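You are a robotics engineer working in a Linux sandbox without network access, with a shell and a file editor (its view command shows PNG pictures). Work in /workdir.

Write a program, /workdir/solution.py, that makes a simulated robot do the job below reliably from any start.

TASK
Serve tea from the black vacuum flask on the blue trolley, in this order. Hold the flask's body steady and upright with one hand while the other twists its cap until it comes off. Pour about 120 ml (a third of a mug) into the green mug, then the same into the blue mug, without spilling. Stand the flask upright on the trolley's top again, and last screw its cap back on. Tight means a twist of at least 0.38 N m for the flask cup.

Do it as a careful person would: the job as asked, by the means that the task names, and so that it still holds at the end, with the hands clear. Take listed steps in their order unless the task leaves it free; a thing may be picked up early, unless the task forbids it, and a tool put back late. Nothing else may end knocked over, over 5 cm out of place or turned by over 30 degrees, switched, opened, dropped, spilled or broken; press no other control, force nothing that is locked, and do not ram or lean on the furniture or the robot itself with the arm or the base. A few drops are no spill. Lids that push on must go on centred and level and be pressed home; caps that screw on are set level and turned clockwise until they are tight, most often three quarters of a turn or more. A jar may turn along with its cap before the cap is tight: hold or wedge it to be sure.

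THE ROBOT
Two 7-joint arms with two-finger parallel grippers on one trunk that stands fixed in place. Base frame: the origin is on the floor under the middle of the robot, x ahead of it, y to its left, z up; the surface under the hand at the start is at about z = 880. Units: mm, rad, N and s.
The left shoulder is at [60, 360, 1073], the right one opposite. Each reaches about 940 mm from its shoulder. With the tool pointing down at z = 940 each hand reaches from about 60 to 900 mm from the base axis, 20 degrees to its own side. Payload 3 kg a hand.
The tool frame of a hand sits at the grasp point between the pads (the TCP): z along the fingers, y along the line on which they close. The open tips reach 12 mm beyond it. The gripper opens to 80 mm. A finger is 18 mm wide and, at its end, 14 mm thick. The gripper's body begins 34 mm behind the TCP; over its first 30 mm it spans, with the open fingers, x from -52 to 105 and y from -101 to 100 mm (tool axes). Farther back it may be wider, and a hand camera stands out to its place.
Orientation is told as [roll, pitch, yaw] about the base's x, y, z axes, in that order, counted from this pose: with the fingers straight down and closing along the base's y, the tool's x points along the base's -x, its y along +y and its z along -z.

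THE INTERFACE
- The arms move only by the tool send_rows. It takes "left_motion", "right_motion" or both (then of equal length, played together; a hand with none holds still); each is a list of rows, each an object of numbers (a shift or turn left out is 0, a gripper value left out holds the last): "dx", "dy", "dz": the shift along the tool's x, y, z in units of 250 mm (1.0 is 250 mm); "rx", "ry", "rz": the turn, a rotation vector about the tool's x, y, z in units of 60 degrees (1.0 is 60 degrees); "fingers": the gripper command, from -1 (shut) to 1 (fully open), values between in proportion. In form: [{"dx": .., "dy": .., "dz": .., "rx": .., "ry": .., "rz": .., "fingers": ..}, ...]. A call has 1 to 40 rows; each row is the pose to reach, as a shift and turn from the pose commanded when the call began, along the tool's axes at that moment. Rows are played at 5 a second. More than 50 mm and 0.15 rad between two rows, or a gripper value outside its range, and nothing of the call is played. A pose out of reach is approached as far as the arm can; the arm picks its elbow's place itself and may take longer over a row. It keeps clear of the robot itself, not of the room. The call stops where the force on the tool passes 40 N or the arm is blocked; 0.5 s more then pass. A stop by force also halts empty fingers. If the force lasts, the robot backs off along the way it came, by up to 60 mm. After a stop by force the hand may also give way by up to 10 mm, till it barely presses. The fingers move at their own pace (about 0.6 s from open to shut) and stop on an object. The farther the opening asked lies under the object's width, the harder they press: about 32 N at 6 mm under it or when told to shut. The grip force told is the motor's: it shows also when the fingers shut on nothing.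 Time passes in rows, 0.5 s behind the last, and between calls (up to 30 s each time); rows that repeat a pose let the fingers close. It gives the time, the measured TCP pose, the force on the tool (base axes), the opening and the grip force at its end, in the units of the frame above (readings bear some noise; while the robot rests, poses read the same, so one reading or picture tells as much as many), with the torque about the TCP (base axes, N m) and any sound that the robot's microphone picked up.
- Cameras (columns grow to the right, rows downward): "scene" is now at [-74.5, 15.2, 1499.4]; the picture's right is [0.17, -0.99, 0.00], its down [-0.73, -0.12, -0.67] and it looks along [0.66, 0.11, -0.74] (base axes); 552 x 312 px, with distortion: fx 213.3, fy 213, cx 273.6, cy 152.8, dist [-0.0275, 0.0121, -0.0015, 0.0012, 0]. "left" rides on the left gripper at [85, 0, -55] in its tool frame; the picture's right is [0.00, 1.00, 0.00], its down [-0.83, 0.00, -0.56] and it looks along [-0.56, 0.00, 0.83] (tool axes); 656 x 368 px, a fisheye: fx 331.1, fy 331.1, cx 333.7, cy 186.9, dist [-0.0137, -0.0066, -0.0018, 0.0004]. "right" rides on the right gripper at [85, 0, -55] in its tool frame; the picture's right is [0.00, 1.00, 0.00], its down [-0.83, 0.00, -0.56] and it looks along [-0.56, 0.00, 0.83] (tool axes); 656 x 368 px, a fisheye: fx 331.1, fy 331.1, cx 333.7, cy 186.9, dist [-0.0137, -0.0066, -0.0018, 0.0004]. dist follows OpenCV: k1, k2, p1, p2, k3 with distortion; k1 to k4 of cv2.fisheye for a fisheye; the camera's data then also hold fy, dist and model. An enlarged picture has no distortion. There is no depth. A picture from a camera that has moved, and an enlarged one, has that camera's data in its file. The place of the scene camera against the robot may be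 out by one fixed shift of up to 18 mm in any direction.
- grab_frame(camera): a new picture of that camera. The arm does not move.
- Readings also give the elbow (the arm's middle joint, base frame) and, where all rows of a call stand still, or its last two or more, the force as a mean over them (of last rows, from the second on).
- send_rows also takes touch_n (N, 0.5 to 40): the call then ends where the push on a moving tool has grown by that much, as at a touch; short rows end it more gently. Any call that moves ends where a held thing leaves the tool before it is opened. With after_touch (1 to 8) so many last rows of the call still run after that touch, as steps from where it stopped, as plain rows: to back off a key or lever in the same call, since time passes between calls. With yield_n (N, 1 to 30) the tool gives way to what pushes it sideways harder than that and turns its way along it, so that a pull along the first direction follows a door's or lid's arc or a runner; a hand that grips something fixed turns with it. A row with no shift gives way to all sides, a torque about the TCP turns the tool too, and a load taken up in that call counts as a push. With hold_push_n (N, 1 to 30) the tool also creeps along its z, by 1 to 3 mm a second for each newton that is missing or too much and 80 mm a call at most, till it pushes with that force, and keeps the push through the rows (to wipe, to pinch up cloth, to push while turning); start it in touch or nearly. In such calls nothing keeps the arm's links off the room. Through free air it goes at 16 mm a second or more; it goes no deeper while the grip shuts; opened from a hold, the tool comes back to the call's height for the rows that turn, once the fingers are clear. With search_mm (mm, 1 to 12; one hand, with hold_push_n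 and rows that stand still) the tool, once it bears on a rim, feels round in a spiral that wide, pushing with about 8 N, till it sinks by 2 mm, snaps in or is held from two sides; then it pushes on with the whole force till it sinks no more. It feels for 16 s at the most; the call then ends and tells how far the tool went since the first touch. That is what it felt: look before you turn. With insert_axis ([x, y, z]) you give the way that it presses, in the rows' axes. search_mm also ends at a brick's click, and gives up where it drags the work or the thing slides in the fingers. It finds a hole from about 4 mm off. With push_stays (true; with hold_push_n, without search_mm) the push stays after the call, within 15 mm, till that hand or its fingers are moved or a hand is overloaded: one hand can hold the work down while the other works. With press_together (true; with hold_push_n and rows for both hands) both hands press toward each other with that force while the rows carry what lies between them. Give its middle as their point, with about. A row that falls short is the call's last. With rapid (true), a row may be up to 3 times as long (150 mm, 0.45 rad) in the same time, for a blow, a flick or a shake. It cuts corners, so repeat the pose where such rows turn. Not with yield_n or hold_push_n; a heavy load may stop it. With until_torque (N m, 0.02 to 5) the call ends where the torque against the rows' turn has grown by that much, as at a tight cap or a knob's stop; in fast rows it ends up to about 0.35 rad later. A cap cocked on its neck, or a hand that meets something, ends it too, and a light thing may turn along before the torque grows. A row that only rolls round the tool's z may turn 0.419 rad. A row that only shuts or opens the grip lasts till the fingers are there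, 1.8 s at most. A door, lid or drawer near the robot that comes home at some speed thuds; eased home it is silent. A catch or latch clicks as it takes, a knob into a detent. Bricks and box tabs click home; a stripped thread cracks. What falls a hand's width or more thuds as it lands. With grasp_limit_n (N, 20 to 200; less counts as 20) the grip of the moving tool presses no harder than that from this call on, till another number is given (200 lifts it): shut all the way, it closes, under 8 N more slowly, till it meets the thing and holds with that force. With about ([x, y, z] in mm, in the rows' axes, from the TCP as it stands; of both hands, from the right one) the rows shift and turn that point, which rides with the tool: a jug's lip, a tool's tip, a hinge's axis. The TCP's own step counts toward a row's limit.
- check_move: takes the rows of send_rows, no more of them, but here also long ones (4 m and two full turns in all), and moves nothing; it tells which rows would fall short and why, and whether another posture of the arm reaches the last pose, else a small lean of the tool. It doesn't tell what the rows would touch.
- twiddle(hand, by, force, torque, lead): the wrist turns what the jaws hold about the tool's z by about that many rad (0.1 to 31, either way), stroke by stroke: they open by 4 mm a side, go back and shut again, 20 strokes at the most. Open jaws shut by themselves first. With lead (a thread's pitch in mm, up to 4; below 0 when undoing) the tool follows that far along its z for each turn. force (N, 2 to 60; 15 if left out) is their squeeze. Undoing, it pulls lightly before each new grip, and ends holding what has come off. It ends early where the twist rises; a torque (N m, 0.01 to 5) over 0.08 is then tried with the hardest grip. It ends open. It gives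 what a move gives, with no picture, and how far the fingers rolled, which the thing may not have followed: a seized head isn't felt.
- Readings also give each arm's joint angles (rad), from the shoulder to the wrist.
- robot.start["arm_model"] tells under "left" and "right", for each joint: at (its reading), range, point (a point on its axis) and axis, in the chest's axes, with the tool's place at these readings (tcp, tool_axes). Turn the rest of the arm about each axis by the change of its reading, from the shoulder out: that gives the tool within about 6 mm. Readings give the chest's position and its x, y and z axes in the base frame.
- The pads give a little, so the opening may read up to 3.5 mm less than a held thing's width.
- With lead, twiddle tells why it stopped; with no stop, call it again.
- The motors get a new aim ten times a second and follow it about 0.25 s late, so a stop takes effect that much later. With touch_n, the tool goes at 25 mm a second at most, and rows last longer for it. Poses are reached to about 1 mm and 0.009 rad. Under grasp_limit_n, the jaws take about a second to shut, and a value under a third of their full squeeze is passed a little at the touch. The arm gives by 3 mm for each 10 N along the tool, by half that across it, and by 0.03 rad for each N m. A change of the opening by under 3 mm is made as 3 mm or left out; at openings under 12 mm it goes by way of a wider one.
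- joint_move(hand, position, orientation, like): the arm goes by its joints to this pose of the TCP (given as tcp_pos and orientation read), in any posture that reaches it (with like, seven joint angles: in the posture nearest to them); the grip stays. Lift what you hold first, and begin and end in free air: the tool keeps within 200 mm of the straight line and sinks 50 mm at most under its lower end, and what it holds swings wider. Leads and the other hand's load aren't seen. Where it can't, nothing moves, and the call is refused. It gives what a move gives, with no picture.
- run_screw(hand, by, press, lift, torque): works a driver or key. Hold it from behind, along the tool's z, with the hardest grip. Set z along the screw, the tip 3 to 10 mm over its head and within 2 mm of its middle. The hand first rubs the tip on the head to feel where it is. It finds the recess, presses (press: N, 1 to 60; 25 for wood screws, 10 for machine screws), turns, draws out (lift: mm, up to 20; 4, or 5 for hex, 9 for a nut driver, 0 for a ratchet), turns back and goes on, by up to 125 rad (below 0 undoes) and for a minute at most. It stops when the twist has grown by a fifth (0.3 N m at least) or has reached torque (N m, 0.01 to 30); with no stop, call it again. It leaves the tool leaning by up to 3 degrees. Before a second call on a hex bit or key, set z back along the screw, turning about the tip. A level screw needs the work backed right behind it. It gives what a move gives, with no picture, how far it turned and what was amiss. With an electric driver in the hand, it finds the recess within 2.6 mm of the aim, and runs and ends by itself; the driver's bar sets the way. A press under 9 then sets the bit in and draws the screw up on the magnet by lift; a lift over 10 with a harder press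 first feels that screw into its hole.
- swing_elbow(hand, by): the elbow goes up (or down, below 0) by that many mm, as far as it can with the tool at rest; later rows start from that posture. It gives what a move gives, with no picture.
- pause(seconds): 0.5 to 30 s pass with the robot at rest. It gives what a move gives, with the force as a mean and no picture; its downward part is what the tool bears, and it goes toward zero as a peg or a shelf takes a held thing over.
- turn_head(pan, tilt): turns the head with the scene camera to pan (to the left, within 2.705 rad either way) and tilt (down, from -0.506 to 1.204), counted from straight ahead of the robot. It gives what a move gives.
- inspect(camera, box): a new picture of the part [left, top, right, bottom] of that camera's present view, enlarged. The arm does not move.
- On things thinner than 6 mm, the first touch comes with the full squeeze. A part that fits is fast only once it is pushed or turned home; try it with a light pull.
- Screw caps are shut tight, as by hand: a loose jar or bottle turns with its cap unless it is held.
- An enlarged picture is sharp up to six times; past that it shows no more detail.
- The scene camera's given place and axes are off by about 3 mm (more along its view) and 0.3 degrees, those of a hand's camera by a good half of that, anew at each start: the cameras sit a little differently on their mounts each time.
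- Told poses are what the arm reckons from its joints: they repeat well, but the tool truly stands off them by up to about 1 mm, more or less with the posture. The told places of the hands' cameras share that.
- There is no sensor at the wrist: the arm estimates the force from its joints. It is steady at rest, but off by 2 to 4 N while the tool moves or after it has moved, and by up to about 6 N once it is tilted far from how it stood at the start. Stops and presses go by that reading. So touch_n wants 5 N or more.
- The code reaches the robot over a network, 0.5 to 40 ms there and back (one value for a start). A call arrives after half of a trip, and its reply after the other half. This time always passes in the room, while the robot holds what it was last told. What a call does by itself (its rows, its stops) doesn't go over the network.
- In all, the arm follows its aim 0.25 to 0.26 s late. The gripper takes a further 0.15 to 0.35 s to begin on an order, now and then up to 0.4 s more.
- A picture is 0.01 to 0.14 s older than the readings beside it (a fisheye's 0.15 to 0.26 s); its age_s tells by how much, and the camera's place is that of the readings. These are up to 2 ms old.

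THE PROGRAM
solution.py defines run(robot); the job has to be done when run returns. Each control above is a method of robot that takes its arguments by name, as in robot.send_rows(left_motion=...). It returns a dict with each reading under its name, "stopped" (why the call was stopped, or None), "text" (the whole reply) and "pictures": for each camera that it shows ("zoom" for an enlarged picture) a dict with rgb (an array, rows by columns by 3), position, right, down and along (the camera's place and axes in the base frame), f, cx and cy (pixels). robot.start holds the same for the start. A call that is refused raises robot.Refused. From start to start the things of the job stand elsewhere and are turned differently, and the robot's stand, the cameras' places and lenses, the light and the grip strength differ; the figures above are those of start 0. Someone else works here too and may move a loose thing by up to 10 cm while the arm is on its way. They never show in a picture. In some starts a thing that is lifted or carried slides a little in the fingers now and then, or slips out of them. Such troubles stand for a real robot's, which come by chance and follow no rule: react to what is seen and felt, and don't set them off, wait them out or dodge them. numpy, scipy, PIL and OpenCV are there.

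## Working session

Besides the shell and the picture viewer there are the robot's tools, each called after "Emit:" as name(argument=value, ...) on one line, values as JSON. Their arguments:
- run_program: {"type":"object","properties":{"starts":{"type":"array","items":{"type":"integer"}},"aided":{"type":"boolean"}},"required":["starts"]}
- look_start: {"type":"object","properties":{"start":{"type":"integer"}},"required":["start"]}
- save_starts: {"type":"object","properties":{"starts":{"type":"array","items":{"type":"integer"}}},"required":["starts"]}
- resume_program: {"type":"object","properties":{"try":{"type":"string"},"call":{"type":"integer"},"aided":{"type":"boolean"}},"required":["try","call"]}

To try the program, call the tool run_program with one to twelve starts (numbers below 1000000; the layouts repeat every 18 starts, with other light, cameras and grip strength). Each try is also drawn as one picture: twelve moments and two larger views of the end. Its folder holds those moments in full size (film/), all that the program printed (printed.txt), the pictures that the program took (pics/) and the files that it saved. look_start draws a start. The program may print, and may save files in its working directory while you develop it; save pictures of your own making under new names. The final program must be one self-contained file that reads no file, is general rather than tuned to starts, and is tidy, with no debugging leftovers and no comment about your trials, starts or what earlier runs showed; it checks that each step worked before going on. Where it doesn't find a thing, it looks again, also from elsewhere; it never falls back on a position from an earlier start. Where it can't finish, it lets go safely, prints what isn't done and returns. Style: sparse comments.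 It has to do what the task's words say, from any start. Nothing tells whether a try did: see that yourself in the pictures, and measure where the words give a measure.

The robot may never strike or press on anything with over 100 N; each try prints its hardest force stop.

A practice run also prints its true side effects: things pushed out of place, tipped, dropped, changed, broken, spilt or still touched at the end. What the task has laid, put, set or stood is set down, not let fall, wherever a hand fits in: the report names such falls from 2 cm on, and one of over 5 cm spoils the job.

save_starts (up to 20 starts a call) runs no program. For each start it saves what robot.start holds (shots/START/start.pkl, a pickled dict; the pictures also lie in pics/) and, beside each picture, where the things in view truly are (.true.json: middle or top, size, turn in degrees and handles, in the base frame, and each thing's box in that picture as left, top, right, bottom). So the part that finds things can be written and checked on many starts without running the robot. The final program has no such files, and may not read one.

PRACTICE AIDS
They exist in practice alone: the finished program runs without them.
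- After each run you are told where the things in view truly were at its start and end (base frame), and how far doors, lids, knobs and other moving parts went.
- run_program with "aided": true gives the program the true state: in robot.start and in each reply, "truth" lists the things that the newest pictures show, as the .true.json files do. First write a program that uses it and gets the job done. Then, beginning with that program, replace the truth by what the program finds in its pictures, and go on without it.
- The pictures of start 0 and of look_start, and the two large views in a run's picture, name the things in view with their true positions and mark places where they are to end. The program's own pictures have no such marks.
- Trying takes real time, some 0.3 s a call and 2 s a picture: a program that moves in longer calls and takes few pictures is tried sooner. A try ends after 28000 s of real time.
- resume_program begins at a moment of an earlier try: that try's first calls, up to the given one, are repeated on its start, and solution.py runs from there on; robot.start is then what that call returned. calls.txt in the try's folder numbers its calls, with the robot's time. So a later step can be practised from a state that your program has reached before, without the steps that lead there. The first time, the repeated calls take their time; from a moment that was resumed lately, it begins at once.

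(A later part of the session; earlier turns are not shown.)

```bash
cd /workdir/dev; wc -l src/*.py; cat src/a_geo.py
```

```text
  124 src/a_geo.py
  330 src/b_vis.py
  360 src/c_plan.py
  744 src/d_job.py
   92 src/z_spy.py
 1650 total
"""Serves tea from the vacuum flask: the right hand holds and pours, the left works the cap and watches the mugs."""
from copy import copy
from functools import partial
from itertools import product

import cv2
import numpy as np
from scipy.ndimage import gaussian_filter1d, map_coordinates, maximum_filter
from scipy.optimize import least_squares
from scipy.spatial import KDTree
from scipy.spatial.transform import Rotation

# Sizes in mm; heights count from a thing's foot.
MAT_HALF, ROUGH_TOP = np.array([284.0, 224.0]), 880.0
FLASK_R, FLASK_H, SHOULDER_H, NECK_R = 37.5, 238.0, 185.0, 26.0
FLASK_EDGES = [(22, FLASK_H), (25, FLASK_H), (27, 183.5), (37, 180)]
CAPPED_H, CAP_H, CAP_R, CAP_RIM_R = 250.0, 63.0, 36.0, 38.5
MUG_R, MUG_H, HANDLE_R, HANDLE_H = 43.0, 80.0, 75.0, 74.0
RIM_R, RIM_H, BORE_R, BORE_DEPTH = 41.25, 79.2, 38.7, 73.2
GRIP_H, GRIP_DEPTH, CAP_DEPTH, CLEARANCE = 120.0, 5.5, 26.0, 17.0
PORTION, ML_PER_MM = 120.0, np.pi * BORE_R ** 2 / 1000
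FIRST_TILT, LAST_TILT = 50.0, 104.0
COLOURS = ("green", "blue")
SLANTS = np.radians([28, -40])
POSTS = {"flask": [(64, FLASK_H + 7)], "cap": [(48, 2 * CAP_R)],
         **dict.fromkeys(COLOURS, [(MUG_R, MUG_H), (HANDLE_R, HANDLE_H)])}

UP = np.array([0.0, 0.0, 1.0])
HOME_AXES = np.diag([-1.0, 1.0, -1.0])
CAMERA = np.array([85.0, 0.0, -55.0])
SIDE_POSTURE = np.array([0.15, 0.17, 0.08, 2.49, 1.77, 1.45, -2.67])
WRIST_CLOCKWISE, WRIST_MIDDLE, WRIST_ANTICLOCKWISE = -2.8, -1.2, 1.3
WRIST_AZIMUTHS = np.radians(np.arange(-45, 196, 15))


# Geometry. A pose is a position and a matrix whose columns are the axes.

def unit(v):
    return v / np.linalg.norm(v, axis=-1, keepdims=True)


def apart(a, b):
    return float(np.linalg.norm(a - b))


def heading(angle):
    return np.array([np.cos(angle), np.sin(angle), 0.0])


def bearing_of(v):
    return float(np.arctan2(v[1], v[0]))


def wrapped(angle):
    return (angle + np.pi) % (2 * np.pi) - np.pi


def spin(axis, angle):
    x, y, z = axis
    k = np.array([[0, -z, y], [z, 0, -x], [-y, x, 0]])
    return np.eye(3) + np.sin(angle) * k + (1 - np.cos(angle)) * (k @ k)


def rotvec(R):
    return Rotation.from_matrix(R).as_rotvec()


def side_axes(azimuth):
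    z = heading(azimuth)
    return np.c_[-UP, np.cross(z, -UP), z]


def down_axes(azimuth):
    x = heading(azimuth)
    return np.c_[x, np.cross(-UP, x), -UP]


def placed(points, pose):
    return points @ pose[1].T + pose[0]


def raised(pose, height):
    return pose[0] + height * UP, pose[1]


def upright(xy, z, azimuth):
    return np.r_[xy, z], spin(UP, azimuth)


def lattice(*values):
    return np.stack(np.meshgrid(*values, indexing="ij"), -1).reshape(-1, len(values)).astype(float)


def around(span, step):
    return np.arange(-span, span + step / 2, step)


def circle(centre, radius, angles):
    radius, angles = np.broadcast_arrays(radius, angles)
    return centre + np.stack([radius * np.cos(angles), radius * np.sin(angles), 0 * angles], -1)


def full_turn(n):
    return np.arange(n) * 2 * np.pi / n


def rings(radii_heights, n):
    return np.vstack([circle(h * UP, r, full_turn(n)) for r, h in radii_heights])


def close(a, b, mm, rad):
    return apart(a[0], b[0]) <= mm and np.linalg.norm(rotvec(b[1] @ a[1].T)) <= rad


def steps(a, b, mm, rad):
    turn = rotvec(b[1] @ a[1].T)
    n = max(1, int(np.ceil(max(apart(a[0], b[0]) / mm, np.linalg.norm(turn) / rad))))
    return [(a[0] + s * (b[0] - a[0]), Rotation.from_rotvec(s * turn).as_matrix() @ a[1])
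            for s in np.arange(1, n + 1) / n]


def through(marks, mm, rad):
    legs = [steps(a, b, mm, rad) for a, b in zip(marks, marks[1:]) if not close(a, b, 0.3, 0.005)]
    return sum(legs, []) or marks[-1:]
```

```bash
cd /workdir/dev; cat src/b_vis.py
```

```text
# Pictures

def project(pic, points):
    d = points - pic["position"]
    x, y, z = d @ pic["right"], d @ pic["down"], d @ pic["along"]
    if pic.get("model") == "fisheye":
        r = np.hypot(x, y) + 1e-9
        angle = np.arctan2(r, z)
        s = angle * np.polyval([*pic["dist"][::-1], 1], angle * angle) / r
        u, v = x * s, y * s
    else:
        u, v = x / np.maximum(z, 1e-3), y / np.maximum(z, 1e-3)
        if pic.get("model") == "radial":
            k1, k2, p1, p2, k3 = pic["dist"]
            r2 = u * u + v * v
            g = np.polyval([k3, k2, k1, 1], r2)
            u, v = u * g + 2 * p1 * u * v + p2 * (r2 + 2 * u * u), v * g + p1 * (r2 + 2 * v * v) + 2 * p2 * u * v
    return np.stack([pic["cx"] + pic["f"] * u, pic["cy"] + pic.get("fy", pic["f"]) * v], -1)


def at_height(eye, points, z):
    return eye + (points - eye) * (z - eye[2]) / (points[..., 2:] - eye[2])


def inside(pic, px):
    return ((px > 2) & (px < np.array(pic["rgb"].shape[1::-1]) - 3)).all(-1)


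def box_round(pic, point, half):
    middle, r = project(pic, point), half * pic["f"] / apart(point, pic["position"])
    size = pic["rgb"].shape[1::-1]
    return [int(v) for v in np.clip([middle - r, middle + r], 0, size).ravel()]


def sample(image, px):
    planes = image.reshape(*image.shape[:2], -1)
    where = px.reshape(-1, 2).T[::-1]
    values = [map_coordinates(planes[..., k], where, order=1, mode="nearest") for k in range(planes.shape[2])]
    return np.stack(values, -1).reshape(*px.shape[:-1], *image.shape[2:])


def peaks(score, apart_by, most):
    """Flat indices of the highest local maxima of a table."""
    found = np.flatnonzero(score == maximum_filter(score, apart_by))
    return found[np.argsort(-score.flat[found])[:most]]


def log_colours(pic, blur=0.8):
    return np.log(cv2.GaussianBlur(pic["rgb"].astype(np.float32), (0, 0), blur) + 8)


def level_view(pic, centre, half, step):
    """The picture as a map of a level square: its points, their log colours and which of them are in view."""
    side = around(half, step)
    points = (centre + lattice(side, side, [0])).reshape(len(side), len(side), 3)
    px = project(pic, points)
    return points, sample(log_colours(pic), px), inside(pic, px)


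def edge_field(pic, blur=0.9):
    """Colour gradients (rows, columns, x|y, colour) with smooth shading taken out."""
    image = np.sqrt(pic["rgb"].astype(np.float32) + 10)
    image = cv2.GaussianBlur(image, (0, 0), blur) - 0.8 * cv2.GaussianBlur(image, (0, 0), 4 * blur)
    return np.stack(np.gradient(image, axis=(0, 1))[::-1], 2)


def edge_strength(pic, field, curves, soft):
    """How clearly, from 0 to 1, an edge of the picture runs along each of the curves (..., points, 3)."""
    px = project(pic, curves)
    along = unit(np.gradient(px, axis=-2) + 1e-9)
    g = sample(field, px)
    across = np.linalg.norm(g[..., 0, :] * along[..., 1:] - g[..., 1, :] * along[..., :1], axis=-1)
    lengthwise = np.linalg.norm(g[..., 0, :] * along[..., :1] + g[..., 1, :] * along[..., 1:], axis=-1)
    clear = np.maximum(0, across - lengthwise)
    return (clear / (clear + soft) * inside(pic, px)).mean(-1)


def flanks(eye, points, axes, radius, lengths):
    """The two outline edges of cylinders as seen from the eye: (cylinder, side, length, 3)."""
    w = points - eye
    w = w - (w * axes).sum(-1, keepdims=True) * axes
    s = np.minimum(radius / np.linalg.norm(w, axis=-1, keepdims=True), 0.99)
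    back, out = -radius * s * unit(w), radius * np.sqrt(1 - s * s) * np.cross(axes, unit(w))
    ends = np.stack([points + back + out, points + back - out], -2)
    return ends[..., None, :] + lengths[:, None] * np.broadcast_to(axes, points.shape)[..., None, None, :]


def far_arcs(eye, centres, radius, spread):
    """Arcs of level circles on the side away from the eye, or with a negative radius on the near side."""
    away = np.arctan2(centres[:, 1] - eye[1], centres[:, 0] - eye[0])
    return circle(centres[:, None], radius, away[:, None] + np.linspace(-spread, spread, 15))


def mount_shift(pic, tool, opening):
    """How far a hand camera sits from its nominal place, from the edges of the pads in its picture."""
    s = np.linspace(0.12, 0.88, 10)[:, None]
    corner = np.array([11.25, opening / 2 + 7.8, -6.05])
    one = np.stack([corner + s * [0, 0, 16.7], corner + s[::-1] * [-18, 0, 0]])
    edges = np.concatenate([one, one[:, ::-1] * [1, -1, 1]])
    grey = np.sqrt(cv2.GaussianBlur(pic["rgb"].astype(np.float32).mean(2), (0, 0), 1.0) + 5)
    slope = np.dstack(np.gradient(grey)[::-1])
    best = np.zeros(3)
    for span, step in ((7, 0.5), (0.6, 0.1)):
        shifts = best + lattice(*[around(span, step)] * 3)
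        px = project(pic, placed(edges - shifts[:, None, None], tool))
        along, g = unit(px[..., -1, :] - px[..., 0, :]), sample(slope, px).mean(-2)
        clear = np.sqrt(np.maximum(g[..., 1] * along[..., 0] - g[..., 0] * along[..., 1], 0))
        k = clear.sum(1).argmax()
        best = shifts[k]
    return best if clear[k].min() > 0.5 else None


def trolley_in(pic, near, half):
    """Middle and turn of the trolley's top, from the blue rim round its mat."""
    points, colours, seen = level_view(pic, near, half, 3.0)
    blue = (np.clip(2 * (colours[..., 2] - colours[..., :2].max(-1)), 0, 1) * seen).astype(np.float32)
    side = around(384, 3.0)
    cells = lattice(side, side).reshape(len(side), len(side), 2)
    best = 0.3, None
    for turn in np.radians(around(30, 2)):
        out = (np.abs(cells @ spin(UP, turn)[:2, :2]) - MAT_HALF).max(-1)
        rim, mat = np.abs(out - 5) < 5, np.abs(out + 7) < 5
        fit = cv2.filter2D(blue, -1, (rim / rim.sum() - mat / mat.sum()).astype(np.float32), borderType=0)
        if fit.max() > best[0]:
            best = fit.max(), (points.reshape(-1, 3)[fit.argmax(), :2], turn)
    return best[1]


def fit_rim(pic, centre):
    """Middle of a mug's rim, from the edge between its white inside and its dark lip; and the share of it seen."""
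    grey = cv2.GaussianBlur(pic["rgb"].astype(np.float32).mean(2), (0, 0), 0.9)
    angles, eye = full_turn(90), pic["position"]
    for span in (7.0, 2.5):
        spokes = circle(centre, RIM_R + around(span, 0.1), angles[:, None])
        px = project(pic, spokes)
        fall = -np.gradient(sample(grey, px), axis=1) * inside(pic, px)
        strong = fall.max(1) > max(0.1, 0.2 * np.percentile(fall.max(1), 75))
        if strong.sum() < 20:
            return centre, 0.0
        edge = spokes[np.arange(len(angles)), fall.argmax(1)][strong]
        fit = least_squares(lambda c: np.linalg.norm(at_height(eye, edge, c[2]) - c, axis=1) - RIM_R,
                            centre, loss="cauchy", f_scale=span / 8)
        centre = fit.x
    return centre, float((np.abs(fit.fun) < 1.0).sum() / len(angles))


def mugs_in(pic, near, half):
    """The middles of the mugs' rims by colour, at the height of near and within half of it."""
    points, colours, seen = level_view(pic, near, half + 50, 2.0)
    light = colours.min(-1)

    def shifted(radius, angle):
        return np.roll(light, np.round(-radius / 2 * heading(angle)[:2]).astype(int), (0, 1))
    drops = [shifted(36, a) - np.minimum(shifted(43, a), shifted(46, a)) for a in full_turn(24)]
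    score = np.clip(drops, -0.2, 0.6).mean(0) * seen
    peaks = (score == maximum_filter(score, 25)) & (score > 0.25)
    found = {}
    for guess in points[peaks][np.argsort(-score[peaks])[:6]]:
        centre, share = fit_rim(pic, guess)
        px = project(pic, circle(centre, np.arange(45, 75, 2.0), full_turn(90)[:, None]))
        r, g, b = np.moveaxis(sample(log_colours(pic), px), -1, 0)
        tints = {"green": ((g - r > 0.3) & (g - b > 0.25)).mean(), "blue": ((g - r > 0.3) & (b - g > 0.3)).mean()}
        colour = max(tints, key=tints.get)
        if share > 0.5 and abs(centre[2] - near[2]) < 35 and tints[colour] > 0.005:
            found.setdefault(colour, at_height(pic["position"], centre, near[2]))
    return found


def dark_and_grey(pic, points):
    colours = sample(log_colours(pic, 1.5), project(pic, points))
    return ((colours.max(-1) < np.log(150)) & (np.ptp(colours, axis=-1) < 0.3)).mean(-1)


def flask_from_above(pic, feet):
    """Which of the feet the capped flask stands on, by its outline; or None."""
    field, eye = edge_field(pic), pic["position"]
    for _ in range(2):
        feet = feet[dark_and_grey(pic, feet[:, None] + np.linspace(20, 235, 12)[:, None] * UP) > 0.9]
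        if not len(feet):
            return None
        sides = edge_strength(pic, field, flanks(eye, feet, UP, FLASK_R - 0.5, np.linspace(15, 235, 20)), 0.1)
        crown = edge_strength(pic, field, far_arcs(eye, feet + (CAPPED_H - 4) * UP, CAP_R - 3, 1.2), 0.1)
        score = (sides.sum(1) + sides.min(1) + 2 * crown) / 5
        best = feet[score.argmax()]
        feet = best + lattice(around(6, 1), around(6, 1), [0])
    return best if score.max() > 0.55 else None


def grey_edges(pic, blur):
    coloured = maximum_filter(np.ptp(log_colours(pic, 2 * blur), axis=-1), int(8 * blur)) > 0.3
    return edge_field(pic, blur) * ~coloured[..., None, None]


def lying_axes(azimuths):
    return np.array([unit(heading(azimuth) - 0.05 * UP) for azimuth in azimuths])


def lies(axis):
    return np.abs(axis[..., 2]) < 0.5


def cap_outline(eye, middles, axes):
    """The outlines of caps whose axes point to their crowns: (cap, mouth|crown|flank|flank, point, 3)."""
    view, middles, axes = unit(eye - middles)[:, None], middles[:, None], axes[:, None]
    side, facing = unit(np.cross(axes, view)), (axes * view).sum(-1, keepdims=True)
    t, s = np.linspace(-1.4, 1.4, 12)[:, None], np.linspace(0, 1, 12)[:, None]
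    spokes = np.sign(facing - 0.01) * np.cos(t) * np.cross(side, axes) + np.sin(t) * side
    rounding = unit(np.abs((spokes * view).sum(-1, keepdims=True)) * axes - np.abs(facing) * spokes)
    wall = [(46 * s - 21) * axes + k * (35.8 - 2.1 * s) * side for k in (1, -1)]
    return middles[:, None] + np.stack([37 * spokes - 31 * axes, 26.3 * axes - 29 * spokes + 4.8 * rounding, *wall], 1)


def fit_cap(pic, field, places, top, axes):
    """The score, middle and axis of the cap whose outline fits best."""
    heights = top + np.where(lies(axes), CAP_R, CAP_H / 2)
    middles = np.c_[np.repeat(places, len(axes), 0), np.tile(heights, len(places))]
    axes = np.tile(axes, (len(places), 1))
    curves = cap_outline(pic["position"], middles, axes)
    lengths = np.linalg.norm(np.diff(project(pic, curves), axis=-2), axis=-1).sum(-1)
    score = np.average(edge_strength(pic, field, curves, 0.04), 1, lengths)
    return score.max(), middles[score.argmax()], axes[score.argmax()]


def cap_guesses(pic, places, top):
    """The three likeliest of the places for the cap."""
    feet = np.c_[places, np.full(len(places), top)]
    places = places[dark_and_grey(pic, feet[:, None] + rings([(20, 55), (20, 15)], 6)) > 0.9]
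    field, axes = grey_edges(pic, 1.4), np.vstack([UP, lying_axes(full_turn(16)[:8])])
    for _ in range(3):
        if len(places):
            middle = fit_cap(pic, field, places, top, axes)[1]
            places = places[np.linalg.norm(places - middle[:2], axis=1) > 40]
            yield middle


def cap_in(pic, guess, top):
    """The cap's middle and axis in an enlarged picture, or None; a dark bore tells its mouth from its crown."""
    blur = 0.6 * pic["f"] / apart(guess, pic["position"])
    coarse, fine, fits = grey_edges(pic, 2 * blur), grey_edges(pic, blur), []
    for axes in (UP[None], -UP[None], *lying_axes(full_turn(24)).reshape(4, 6, 3)):
        _, middle, axis = fit_cap(pic, coarse, guess[:2] + lattice(*[around(32, 2)] * 2), top, axes)
        axes = lying_axes(bearing_of(axis) + around(0.15, 0.03)) if lies(axis) else axes
        fits.append(fit_cap(pic, fine, middle[:2] + lattice(*[around(3, 0.6)] * 2), top, axes))
    score, middle, axis = max(fits, key=lambda fit: fit[0])
    view = unit(pic["position"] - middle)
    end = axis * np.sign(axis @ view)
    spokes = np.array([spin(end, angle) @ unit(np.cross(end, view)) for angle in full_turn(24)])
    rim, bore = (sample(log_colours(pic), project(pic, middle + 31 * end + r * spokes)).mean() for r in (33, 18))
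    return (middle, -end if rim - bore > 0.4 * (end @ view) else end) if score > 0.44 else None


def flask_ahead(pic, guess, span):
    """Foot of the capped flask as a hand beside it sees it, from its edges and the black seam under the cap."""
    field, grey, eye = edge_field(pic), log_colours(pic).mean(-1), pic["position"]
    for step in (max(0.5, span / 70), 0.25):
        feet = guess + lattice(around(span, step), around(span, step), [0])
        feet = feet[np.linalg.norm((feet - eye)[:, :2], axis=1) > FLASK_R + 50]
        below, seam, above = (sample(grey, project(pic, far_arcs(eye, feet + h * UP, -FLASK_R, 0.9)))
                              for h in (SHOULDER_H - 8, SHOULDER_H - 2, SHOULDER_H + 4))
        dark = np.clip(np.minimum(below, above) - seam, 0, 0.6).mean(1) / 0.6
        feet, dark = feet[dark > 0.4], dark[dark > 0.4]
        if not len(feet):
            return None
        sides = edge_strength(pic, field, flanks(eye, feet, UP, FLASK_R, np.linspace(55, 175, 30)), 0.3)
        score = dark * np.sqrt(sides.prod(1))
        guess, span = feet[score.argmax()], 4.0
    return guess if score.max() > 0.3 else None


def flask_in_hand(pic, tool, play):
    """Where the flask's axis passes the pads and its direction, in the tool frame; or None."""
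    depths, leans = np.arange(-4, 26, 0.4), np.arange(-0.56, 0.3, 0.012)
    grid = lattice(depths, leans)
    points, axes = grid[:, :1] * UP, unit(grid[:, 1:] * UP - [1, 0, 0])
    eye = (pic["position"] - tool[0]) @ tool[1]
    edges = flanks(eye, points, axes, FLASK_R, np.linspace(-78, -18, 30))
    sides = edge_strength(pic, edge_field(pic), placed(edges, tool), 0.15)
    # Each edge fixes a plane through the camera that touches the flask; the true pair meets between the pads.
    normals = unit(np.cross(edges[:, :, 0] - eye, edges[:, :, -1] - eye))
    normals *= np.sign((normals * (points - eye)[:, None]).sum(-1, keepdims=True))
    highest, best = 0.75, None
    for i, j in product(*(peaks(side.reshape(len(depths), -1), 5, 10) for side in sides.T)):
        planes = np.array([normals[i, 0], normals[j, 1]])
        axis = unit(np.cross(*planes))
        point = np.linalg.solve([*planes, [1, 0, 0]], [*(FLASK_R + planes @ eye), 0])
        score = sides[i, 0] + sides[j, 1] - 0.05 * ((point[1] / play) ** 2 + (axis[1] / 0.015) ** 2)
        if score > highest:
            highest, best = score, (point, -np.sign(axis[0]) * axis)
    return best


def flask_slide(pic, flask):
    """How far along its axis the flask lies off its expected place, from its lip and shoulder; or None."""
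    shifts, field = lattice(around(3, 1.5), around(3, 1.5), np.arange(-40, 25)), edge_field(pic, 1.5)
    score = sum(edge_strength(pic, field, placed(shifts[:, None] + rings([edge], 24), flask), 0.15)
                for edge in FLASK_EDGES)
    return shifts[score.argmax(), 2] if score.max() > 0.7 else None


def cap_hangs_low(pic, tool):
    """Whether the far edge of the cap's top shows between the fingers."""
    arcs = circle(np.arange(-4, 16, 0.5)[:, None, None] * UP, CAP_R - 3, np.pi + np.linspace(-0.8, 0.8, 30))
    return edge_strength(pic, edge_field(pic), placed(arcs, tool), 0.15).max() > 0.5


def behind_flask(flask, eye, points):
    rays = points + np.linspace(30, 170, 15)[:, None, None] * unit(eye - points)
    x, y, h = np.moveaxis((rays - flask[0]) @ flask[1], -1, 0)
    return ((np.hypot(x, y) < np.where(h < SHOULDER_H, FLASK_R, NECK_R) + 4) & (h < FLASK_H + 4)).any(0)


def tea_in(pic, rim, flask):
    """Millilitres in a mug, from the height at which the tea meets its far wall; None if moved or hidden."""
    (seen, share), eye = fit_rim(pic, rim), pic["position"]
    angles = bearing_of(rim - eye) + np.linspace(-0.85, 0.85, 45)
    angles = angles[~behind_flask(flask, eye, circle(rim - 44 * UP, BORE_R, angles))]
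    if share < 0.35 or apart(seen[:2], rim[:2]) > 6 or len(angles) < 8:
        return None
    depths = np.arange(86, 8, -0.25)
    wall = circle(rim, BORE_R, angles) - depths[:, None, None] * UP
    red, _, blue = np.median(sample(log_colours(pic, 1.0), project(pic, wall)), axis=1).T
    tint = red - blue - np.percentile(red - blue, 15)
    brown = np.cumsum(np.clip(tint - 0.25, -0.1, 0.1))
    if brown.max() < 0.5:
        return 0.0
    first = max(0, int(brown.argmax()) - 8)
    line = depths[first + gaussian_filter1d(blue, 2, order=1)[first:first + 40].argmax()]
    return max(1.0, float(BORE_DEPTH - line) * ML_PER_MM)
```

```bash
cd /workdir/dev; cat src/c_plan.py
```

```text
# Models and plans

HAND_SKIN = np.vstack([
    lattice([-10, 10], [-54, 54], [12]), lattice([-10, 10], [-68, 68], [-24]),
    lattice([-32, 32], [-75, -38, 0, 38, 75], [-34, -66, -100]), lattice([-24, 24], [-101, 101], [-34, -66, -100]),
    lattice([-52], [-30, 30], [-40, -90]), lattice([65, 105], [-26, 26], [-34, -80]),
    rings([(48, -120), (52, -160), (55, -200), (55, -240), (55, -280)], 8)])
HAND_BALLS = np.array([[0, -65, -65, 50], [0, 0, -70, 55], [0, 65, -65, 50], [82, 0, -58, 38], [0, -45, -8, 28],
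                       [0, 45, -8, 28], [0, 0, 8, 48], [0, 0, -140, 55], [0, 0, -220, 65]], float)
# A chair frame hangs from the hoist, sloping up toward the trolley's left edge; placed from the middle of the top.
SLUNG_FRAME = np.array([[x, 400 + s, 700 - s] for x, s in lattice(around(225, 45), np.arange(0, 400, 50))])
CAP_SKIN = np.vstack([HAND_SKIN, rings([(CAP_R, 40)], 12)])
FLASK_SKIN = rings([(FLASK_R, h) for h in np.linspace(0, SHOULDER_H, 7)]
                   + [(NECK_R, h) for h in np.linspace(205, FLASK_H, 3)], 16)


class Arm:
    def __init__(self, start, hand):
        model, chest = start["arm_model"][hand], np.array(start["chest position"])
        self.zero = np.array(model["at"])
        self.low, self.high = np.array(model["range"]).T
        self.low[3] = 0.45  # The elbow is at full stretch here, well before its stop.
        self.points, self.axes = np.array(model["point"]) + chest, unit(np.array(model["axis"]))
        self.mirror = 1 if hand == "right" else -1
        self.tcp = np.array(model["tcp"]) + chest
        self.tool = Rotation.from_matrix(np.array(model["tool_axes"]).T).as_matrix()

    def forward(self, q):
        R, t = np.eye(3), np.zeros(3)
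        points, axes = np.empty((7, 3)), np.empty((7, 3))
        for i in range(7):
            points[i], axes[i] = R @ self.points[i] + t, R @ self.axes[i]
            R = R @ spin(self.axes[i], q[i] - self.zero[i])
            t = points[i] - R @ self.points[i]
        return (R @ self.tcp + t, R @ self.tool), points, axes

    def solve(self, pose, q, rounds):
        mid, half = (self.low + self.high) / 2, (self.high - self.low) / 2
        for n in range(rounds):
            (p, R), points, axes = self.forward(q)
            error = np.r_[(pose[0] - p) / 300, rotvec(pose[1] @ R.T)]
            if np.linalg.norm(error) < 2e-3 and n > 1:
                return q
            J = np.vstack([np.cross(axes, p - points).T / 300, axes.T])
            inverse = J.T @ np.linalg.inv(J @ J.T + 1e-3 * np.eye(6))
            relief = -0.15 * ((q - mid) / half) ** 5 * (n < rounds // 3)
            dq = inverse @ error + relief - inverse @ (J @ relief)
            q = np.clip(q + dq * min(1, 0.4 / (np.abs(dq).max() + 1e-9)), self.low, self.high)
        return None

    def trace(self, q, poses):
        """Joint angles along the poses, or None where the arm cannot follow them."""
        path = []
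        for pose in poses:
            q = self.solve(pose, q, 14 if path else 40)
            if q is None:
                return None
            path.append(q)

    def margin(self, path):
        return -1.0 if path is None else float(np.minimum(path - self.low, self.high - path).min())

    def balls(self, q):
        """The hand, the forearm and the plate on its side as rows of middle and radius."""
        tool, joints, axes = self.forward(q)
        plate = joints[5] + self.mirror * (72 * axes[5] - np.outer([0, 65, 130], axes[4]))
        middles = np.vstack([placed(HAND_BALLS[:, :3], tool), np.linspace(joints[3], joints[5], 6), plate])
        return np.c_[middles, np.r_[HAND_BALLS[:, 3], [75] * 6, 62, 56, 48]]


def ball_gap(a, b):
    return float((np.linalg.norm(a[:, None, :3] - b[:, :3], axis=2) - a[:, None, 3] - b[:, 3]).min())


def sight_gap(eye, points, balls):
    """How far the lines from the eye to the points pass from the balls."""
    rays = points - eye
    along = np.clip((balls[:, :3] - eye) @ rays.T / (rays * rays).sum(1), 0, 1)
    return (np.linalg.norm(eye + along[..., None] * rays - balls[:, None, :3], axis=2) - balls[:, 3:]).min(0)


class Trolley:
    def __init__(self, centre, turn):
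        self.centre, self.turn, self.top = centre, turn, ROUGH_TOP
        self.things, self.cap_axis = {}, UP

    def point(self, xy, height=0.0):
        return np.r_[xy, self.top + height]

    def overhang(self, xy):
        return (np.abs((xy - self.centre) @ spin(UP, self.turn)[:2, :2]) - MAT_HALF).max(-1)

    def places(self, near, step, inset):
        """Places on the top, nearest first."""
        places = near + lattice(around(800, step), around(800, step))
        places = places[self.overhang(places) < -inset]
        return places[np.argsort(np.linalg.norm(places - near, axis=1))]

    def overhead(self):
        middles = placed(SLUNG_FRAME, upright(self.centre, self.top, self.turn))
        return np.c_[middles, np.full(len(middles), 50)]

    def with_flask(self, xy):
        """The top as the cap meets it."""
        other = copy(self)
        other.things = {"flask": xy, **{colour: self.things[colour] for colour in COLOURS}}
        return other

    def posts(self, but=None):
        """The things on the top as cylinders; a mug's handle may be turned any way."""
        return [(xy, r, self.top + h) for name, xy in self.things.items() if name != but for r, h in POSTS[name]]

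    def gap(self, points, but=None):
        return min(np.maximum(np.linalg.norm(points[:, :2] - xy, axis=1) - r, points[:, 2] - z).min()
                   for xy, r, z in self.posts(but))

    def rise(self, points, over):
        """How far the points have to go up to pass that far over the top and the things on it."""
        floor = np.full(len(points), self.top)
        for xy, r, z in self.posts():
            near = np.linalg.norm(points[:, :2] - xy, axis=1) < r + 12
            floor[near] = np.maximum(floor[near], z)
        return float((floor + over - points[:, 2]).max())


class Hold:
    """How the flask sits in the right hand: the height of the grip, its axis's depth and lean in the pads."""

    def __init__(self, height=GRIP_H, depth=GRIP_DEPTH, lean=0.0):
        self.height, self.depth, self.lean = height, depth, lean
        self.axes = spin([0, 1, 0], lean) @ side_axes(0).T
        self.foot = depth * UP - height * self.axes[:, 2]

    def slid(self, mm):
        return Hold(self.height + mm, self.depth, self.lean)

    def flask(self, tool):
        return placed(self.foot, tool), tool[1] @ self.axes

    def tool(self, flask):
        R = flask[1] @ self.axes.T
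        return flask[0] - R @ self.foot, R

    def skin(self, flask):
        return np.vstack([placed(FLASK_SKIN, flask), placed(HAND_SKIN, self.tool(flask))])

    def balls(self, arm, q):
        middles = placed(np.outer([25, 70, 115, 160, 220], UP), self.flask(arm.forward(q)[0]))
        return np.vstack([arm.balls(q), np.c_[middles, [45, 45, 45, 45, 32]]])


class Pour:
    """Flask poses that bring the lip over a mug as the flask tilts (degrees) toward a bearing."""

    def __init__(self, trolley, hold, mug, bearing, hand_side):
        self.mug, self.bearing, self.hand_side = mug, bearing, hand_side
        self.lip = trolley.point(mug, MUG_H + 18) - 8 * heading(bearing)
        self.tilts = np.linspace(FIRST_TILT, LAST_TILT, 10)
        self.lifts = np.array([max(0.0, trolley.rise(hold.skin(self.lowest(t)), 13)) for t in self.tilts])
        foot = self.at(FIRST_TILT)[0]
        self.early = np.linspace(0, FIRST_TILT, 6)
        self.feet = np.array([foot + UP * trolley.rise(hold.skin((foot, self.axes(t))), CLEARANCE)
                              for t in self.early[:-1]] + [foot])

    def axes(self, tilt):
        return spin(np.cross(UP, heading(self.bearing)), np.radians(tilt)) @ spin(UP, self.bearing + self.hand_side)

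    def lowest(self, tilt):
        R = self.axes(tilt)
        return self.lip - R @ (FLASK_H * UP + NECK_R * heading(-self.hand_side)), R

    def at(self, tilt):
        if tilt < FIRST_TILT:
            return np.array([np.interp(tilt, self.early, c) for c in self.feet.T]), self.axes(tilt)
        return raised(self.lowest(tilt), np.interp(tilt, self.tilts, self.lifts))

    def between(self, a, b, step):
        return [self.at(t) for t in np.linspace(a, b, 1 + max(1, int(np.ceil(abs(b - a) / step))))[1:]]


def low_way(trolley, skin, a, b, slope):
    """Poses over the line from a to b, as low as the things on the top allow."""
    way = [a] + steps(a, b, 12, 0.05)
    need = np.array([max(0.0, trolley.rise(skin(pose), CLEARANCE)) for pose in way])
    index = np.arange(len(way))
    return [raised(pose, (need - slope * np.maximum(0, np.abs(index - k) - 1)).max()) for k, pose in enumerate(way)]


def flask_way(trolley, hold, a, b):
    return through([a, *low_way(trolley, hold.skin, a, b, 8), b], 16, 0.06)


def cap_way(trolley, flask, start, grip):
    """The left hand's way with the cap to over a grip on the top: from another grip, or with None from the neck."""
    start = start or (np.r_[flask, grip[0][2]], grip[1])
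    return low_way(trolley.with_flask(flask), lambda tool: placed(CAP_SKIN, tool), start, grip, 70)


def backed(tool, mm):
    return tool[0] - mm * tool[1][:, 2], tool[1]


def hand_gap(trolley, tool, standoff):
    return trolley.gap(np.vstack([placed(HAND_SKIN, backed(tool, d)) for d in np.linspace(0, standoff, 8)]))


def plan_grasp(arm, trolley, xy):
    """The side from which to take the flask, and from how far off; or None."""
    options = []
    for azimuth, standoff in lattice(np.radians(np.arange(30, 156, 5)), [210, 140, 75]):
        tool = Hold().tool(upright(xy, trolley.top, azimuth))
        gap = hand_gap(trolley, tool, standoff)
        if gap > -15:
            margin = arm.margin(arm.trace(SIDE_POSTURE, [backed(tool, d) for d in np.linspace(standoff, 0, 4)]))
            score = min(gap, 25) / 12 + 3 * min(margin, 0.45) + standoff / 200 - 0.4 * abs(azimuth - np.pi / 2)
            options += [(score, azimuth, standoff)] * (margin > 0.05)
    return max(options)[1:] if options else None


def cap_pose(trolley, xy):
    return trolley.point(xy, CAPPED_H - CAP_DEPTH), down_axes(np.radians(30))


def plan_stand(arm, q, trolley, hold, here, near, suits):
    """An upright flask pose on the top, as near to a place as the other things and the arm allow; or None."""
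    places = trolley.places(near, 20, 55)
    options = lattice(np.arange(len(places)), np.radians(np.arange(50, 141, 10)))
    index, azimuths = options[:, 0].astype(int), options[:, 1]
    costs = (np.linalg.norm(places - near, axis=1)[index] / 100 + 0.4 * np.abs(azimuths - np.pi / 2)
             + 0.3 * np.abs(azimuths - bearing_of(here[1][:, 0])))
    unsuited = set()
    for k in np.argsort(costs):
        spot = upright(places[index[k]], trolley.top, azimuths[k])
        tool = Hold().tool(spot)
        if index[k] in unsuited or trolley.gap(placed(FLASK_SKIN, spot)) < 25 or hand_gap(trolley, tool, 90) < 15:
            continue
        path = arm.trace(q, steps(hold.tool(here), tool, 60, 0.25) + [backed(tool, 90)])
        if arm.margin(path) > 0.08:
            if suits(spot[0][:2], Hold().balls(arm, path[-2])):
                return spot
            unsuited.add(index[k])
    return None


def plan_pour(arm, q, trolley, hold, here, mug, in_view):
    """The lowest pour that the arm follows with ease and that can be watched, and its joint angles; or None."""
    options = []
    for bearing, hand_side in np.radians(lattice(np.arange(-20, 181, 10), np.arange(-60, 76, 15))):
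        if 40 < np.degrees(bearing + hand_side) < 165:
            pour = Pour(trolley, hold, mug, bearing, hand_side)
            cost = (pour.lifts[4:8].mean() / 25 + (pour.feet[:, 2].max() - trolley.top) / 150
                    + max(0.0, trolley.overhang(pour.feet[0, :2]) + 30) / 100 + 0.15 * abs(abs(hand_side) - 0.7)
                    + apart(pour.feet[0], here[0]) / 2000)
            options.append((cost, pour))
    lowest, best = np.inf, None
    for cost, pour in sorted(options, key=lambda option: option[0]):
        if cost > lowest:
            break
        way, tilting = flask_way(trolley, hold, here, pour.at(0)), pour.between(0, LAST_TILT, 8)
        path = arm.trace(q, [hold.tool(f) for f in way[::-4][::-1] + tilting])
        if path is not None:
            lift = max(foot[2] for foot, _ in way) - pour.feet[0, 2]
            cost += (lift / 200 + 6 * max(0.0, 0.4 - arm.margin(path[-len(tilting):]))
                     + 3 * max(0.0, 0.2 - arm.margin(path)))
            path = path[-len(tilting) - 1:]
            if cost < lowest and in_view(pour, path):
                lowest, best = cost, (pour, path)
    return best


def swept_in_serving(arm, q, trolley, hold, stand, in_view):
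    """Points that the flask and the right hand will pass low over the top."""
    poses = [stand]
    for colour in COLOURS:
        plan = plan_pour(arm, q, trolley, hold, poses[-1], trolley.things[colour], in_view)
        if plan:
            pour, q = plan[0], plan[1][0]
            poses += flask_way(trolley, hold, poses[-1], pour.at(0)) + pour.between(LAST_TILT, 0, 8)
    poses += flask_way(trolley, hold, poses[-1], stand)
    points = np.vstack([hold.skin(f) for f in poses])
    return points[points[:, 2] < trolley.top + CAP_H + CLEARANCE]


def aloft(trolley, pose):
    """A pose of the empty left hand that passes over the flask, a little nearer to its shoulder."""
    return trolley.point(pose[0][:2] + [-60, 35], 305), pose[1]


def leaves_room(trolley, cap, obstacles):
    return ball_gap(np.r_[trolley.point(cap, 130), 85][None], obstacles) > 0


def cap_grip(trolley, xy, azimuth, lying=False, slant=0.0):
    """The left hand's pose round the cap on the top, leaning toward its camera's side by the slant."""
    side = np.sign(slant) * heading(azimuth)
    if lying:
        offset = 21 * side + (CAP_R + 7) * UP
    else:
        offset = 8 * side + (CAP_H - (10 if slant else CAP_DEPTH)) * UP
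    return trolley.point(xy) + offset, spin(np.cross(UP, heading(azimuth)), slant) @ down_axes(azimuth)


def plan_cap_grip(arm, q, trolley, xy, way, obstacles, room, azimuths=WRIST_AZIMUTHS, slants=()):
    """The best azimuth for the left hand at a place on the top and on the cap's way to it; or None."""
    highest, best, obstacles = -np.inf, None, np.vstack([obstacles, trolley.overhead()])
    for azimuth in azimuths:
        grip = cap_grip(trolley, xy, azimuth)
        leaning = [cap_grip(trolley, xy, azimuth, True, slant) for slant in slants]
        gap = trolley.gap(np.vstack([placed(HAND_SKIN, pose) for pose in (grip, *leaning)]), but="cap")
        if gap > room:
            path = arm.trace(q, [aloft(trolley, grip), raised(grip, 115), *leaning, grip, *way(grip)[:5:-2]])
            if arm.margin(path) > 0.1 + room / 100:
                gap = min(gap, ball_gap(np.vstack([arm.balls(j) for j in path]), obstacles))
                score = min(gap, 50) / 25 + 3 * min(arm.margin(path), 0.5) - 0.2 * abs(wrapped(azimuth - 1))
                if gap > room and score > highest:
                    highest, best = score, azimuth
    return best


def plan_cap_place(arm, q, trolley, near, way, obstacles, shunned=None, slants=()):
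    """A place and an azimuth for the cap near a point: clear of the edges, the mugs and the shunned ones; or None."""
    places = trolley.places(near, 20, 50)
    distances = np.linalg.norm(places - near, axis=1)
    line = np.linspace(near + (places - near) * 130 / np.maximum(distances, 130)[:, None], places, 10)
    off_mugs = KDTree([trolley.things[colour] for colour in COLOURS]).query(line)[0].min(0)
    costs = distances / 2 + 2 * np.maximum(0, 120 + trolley.overhang(line).max(0)) + 4 * np.maximum(0, 120 - off_mugs)
    if shunned is not None:
        costs += 8 * np.maximum(0, 70 - KDTree(shunned[:, :2]).query(places)[0])
    order = np.argsort(costs)
    for xy in places[order[off_mugs[order] > 70]]:
        if leaves_room(trolley, xy, obstacles) and trolley.gap(trolley.point(xy)[None], but="cap") > CAP_RIM_R + 10:
            azimuth = plan_cap_grip(arm, q, trolley, xy, way, obstacles, 12, slants=slants)
            if azimuth is not None:
                return xy, azimuth
    return None


def view_pose(target, bearing, distance, slope=np.radians(58), off_axis=np.radians(17)):
    """Tool pose whose camera sees the target clear of the fingers."""
    h = heading(bearing)
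    R = spin(np.cross(UP, h), slope + off_axis - np.pi / 2) @ down_axes(bearing + np.pi)
    return target - distance * (h * np.cos(slope) - UP * np.sin(slope)) - R @ CAMERA, R


def plan_view(arm, q, trolley, here, xy, distances, obstacles, dislike):
    """The bearing and pose from which the left camera best sees a place, clear of the obstacles; or None."""
    highest, best, obstacles = -np.inf, None, np.vstack([obstacles, trolley.overhead()])
    for bearing, distance in lattice(np.radians(np.arange(-150, 51, 10)), distances):
        pose = view_pose(trolley.point(xy, 60), bearing, distance)
        score = -dislike(bearing, placed(CAMERA, pose)) - distance / 400
        path = arm.trace(q, steps(here, pose, 70, 0.3)) if score + 4 > highest else None
        if path is not None:
            gap = ball_gap(np.vstack([arm.balls(j) for j in path]), obstacles)
            score += min(gap, 60) / 25 + 4 * min(arm.margin(path), 0.4)
            if gap > 5 and score > highest:
                highest, best = score, (bearing, pose)
    return best
```

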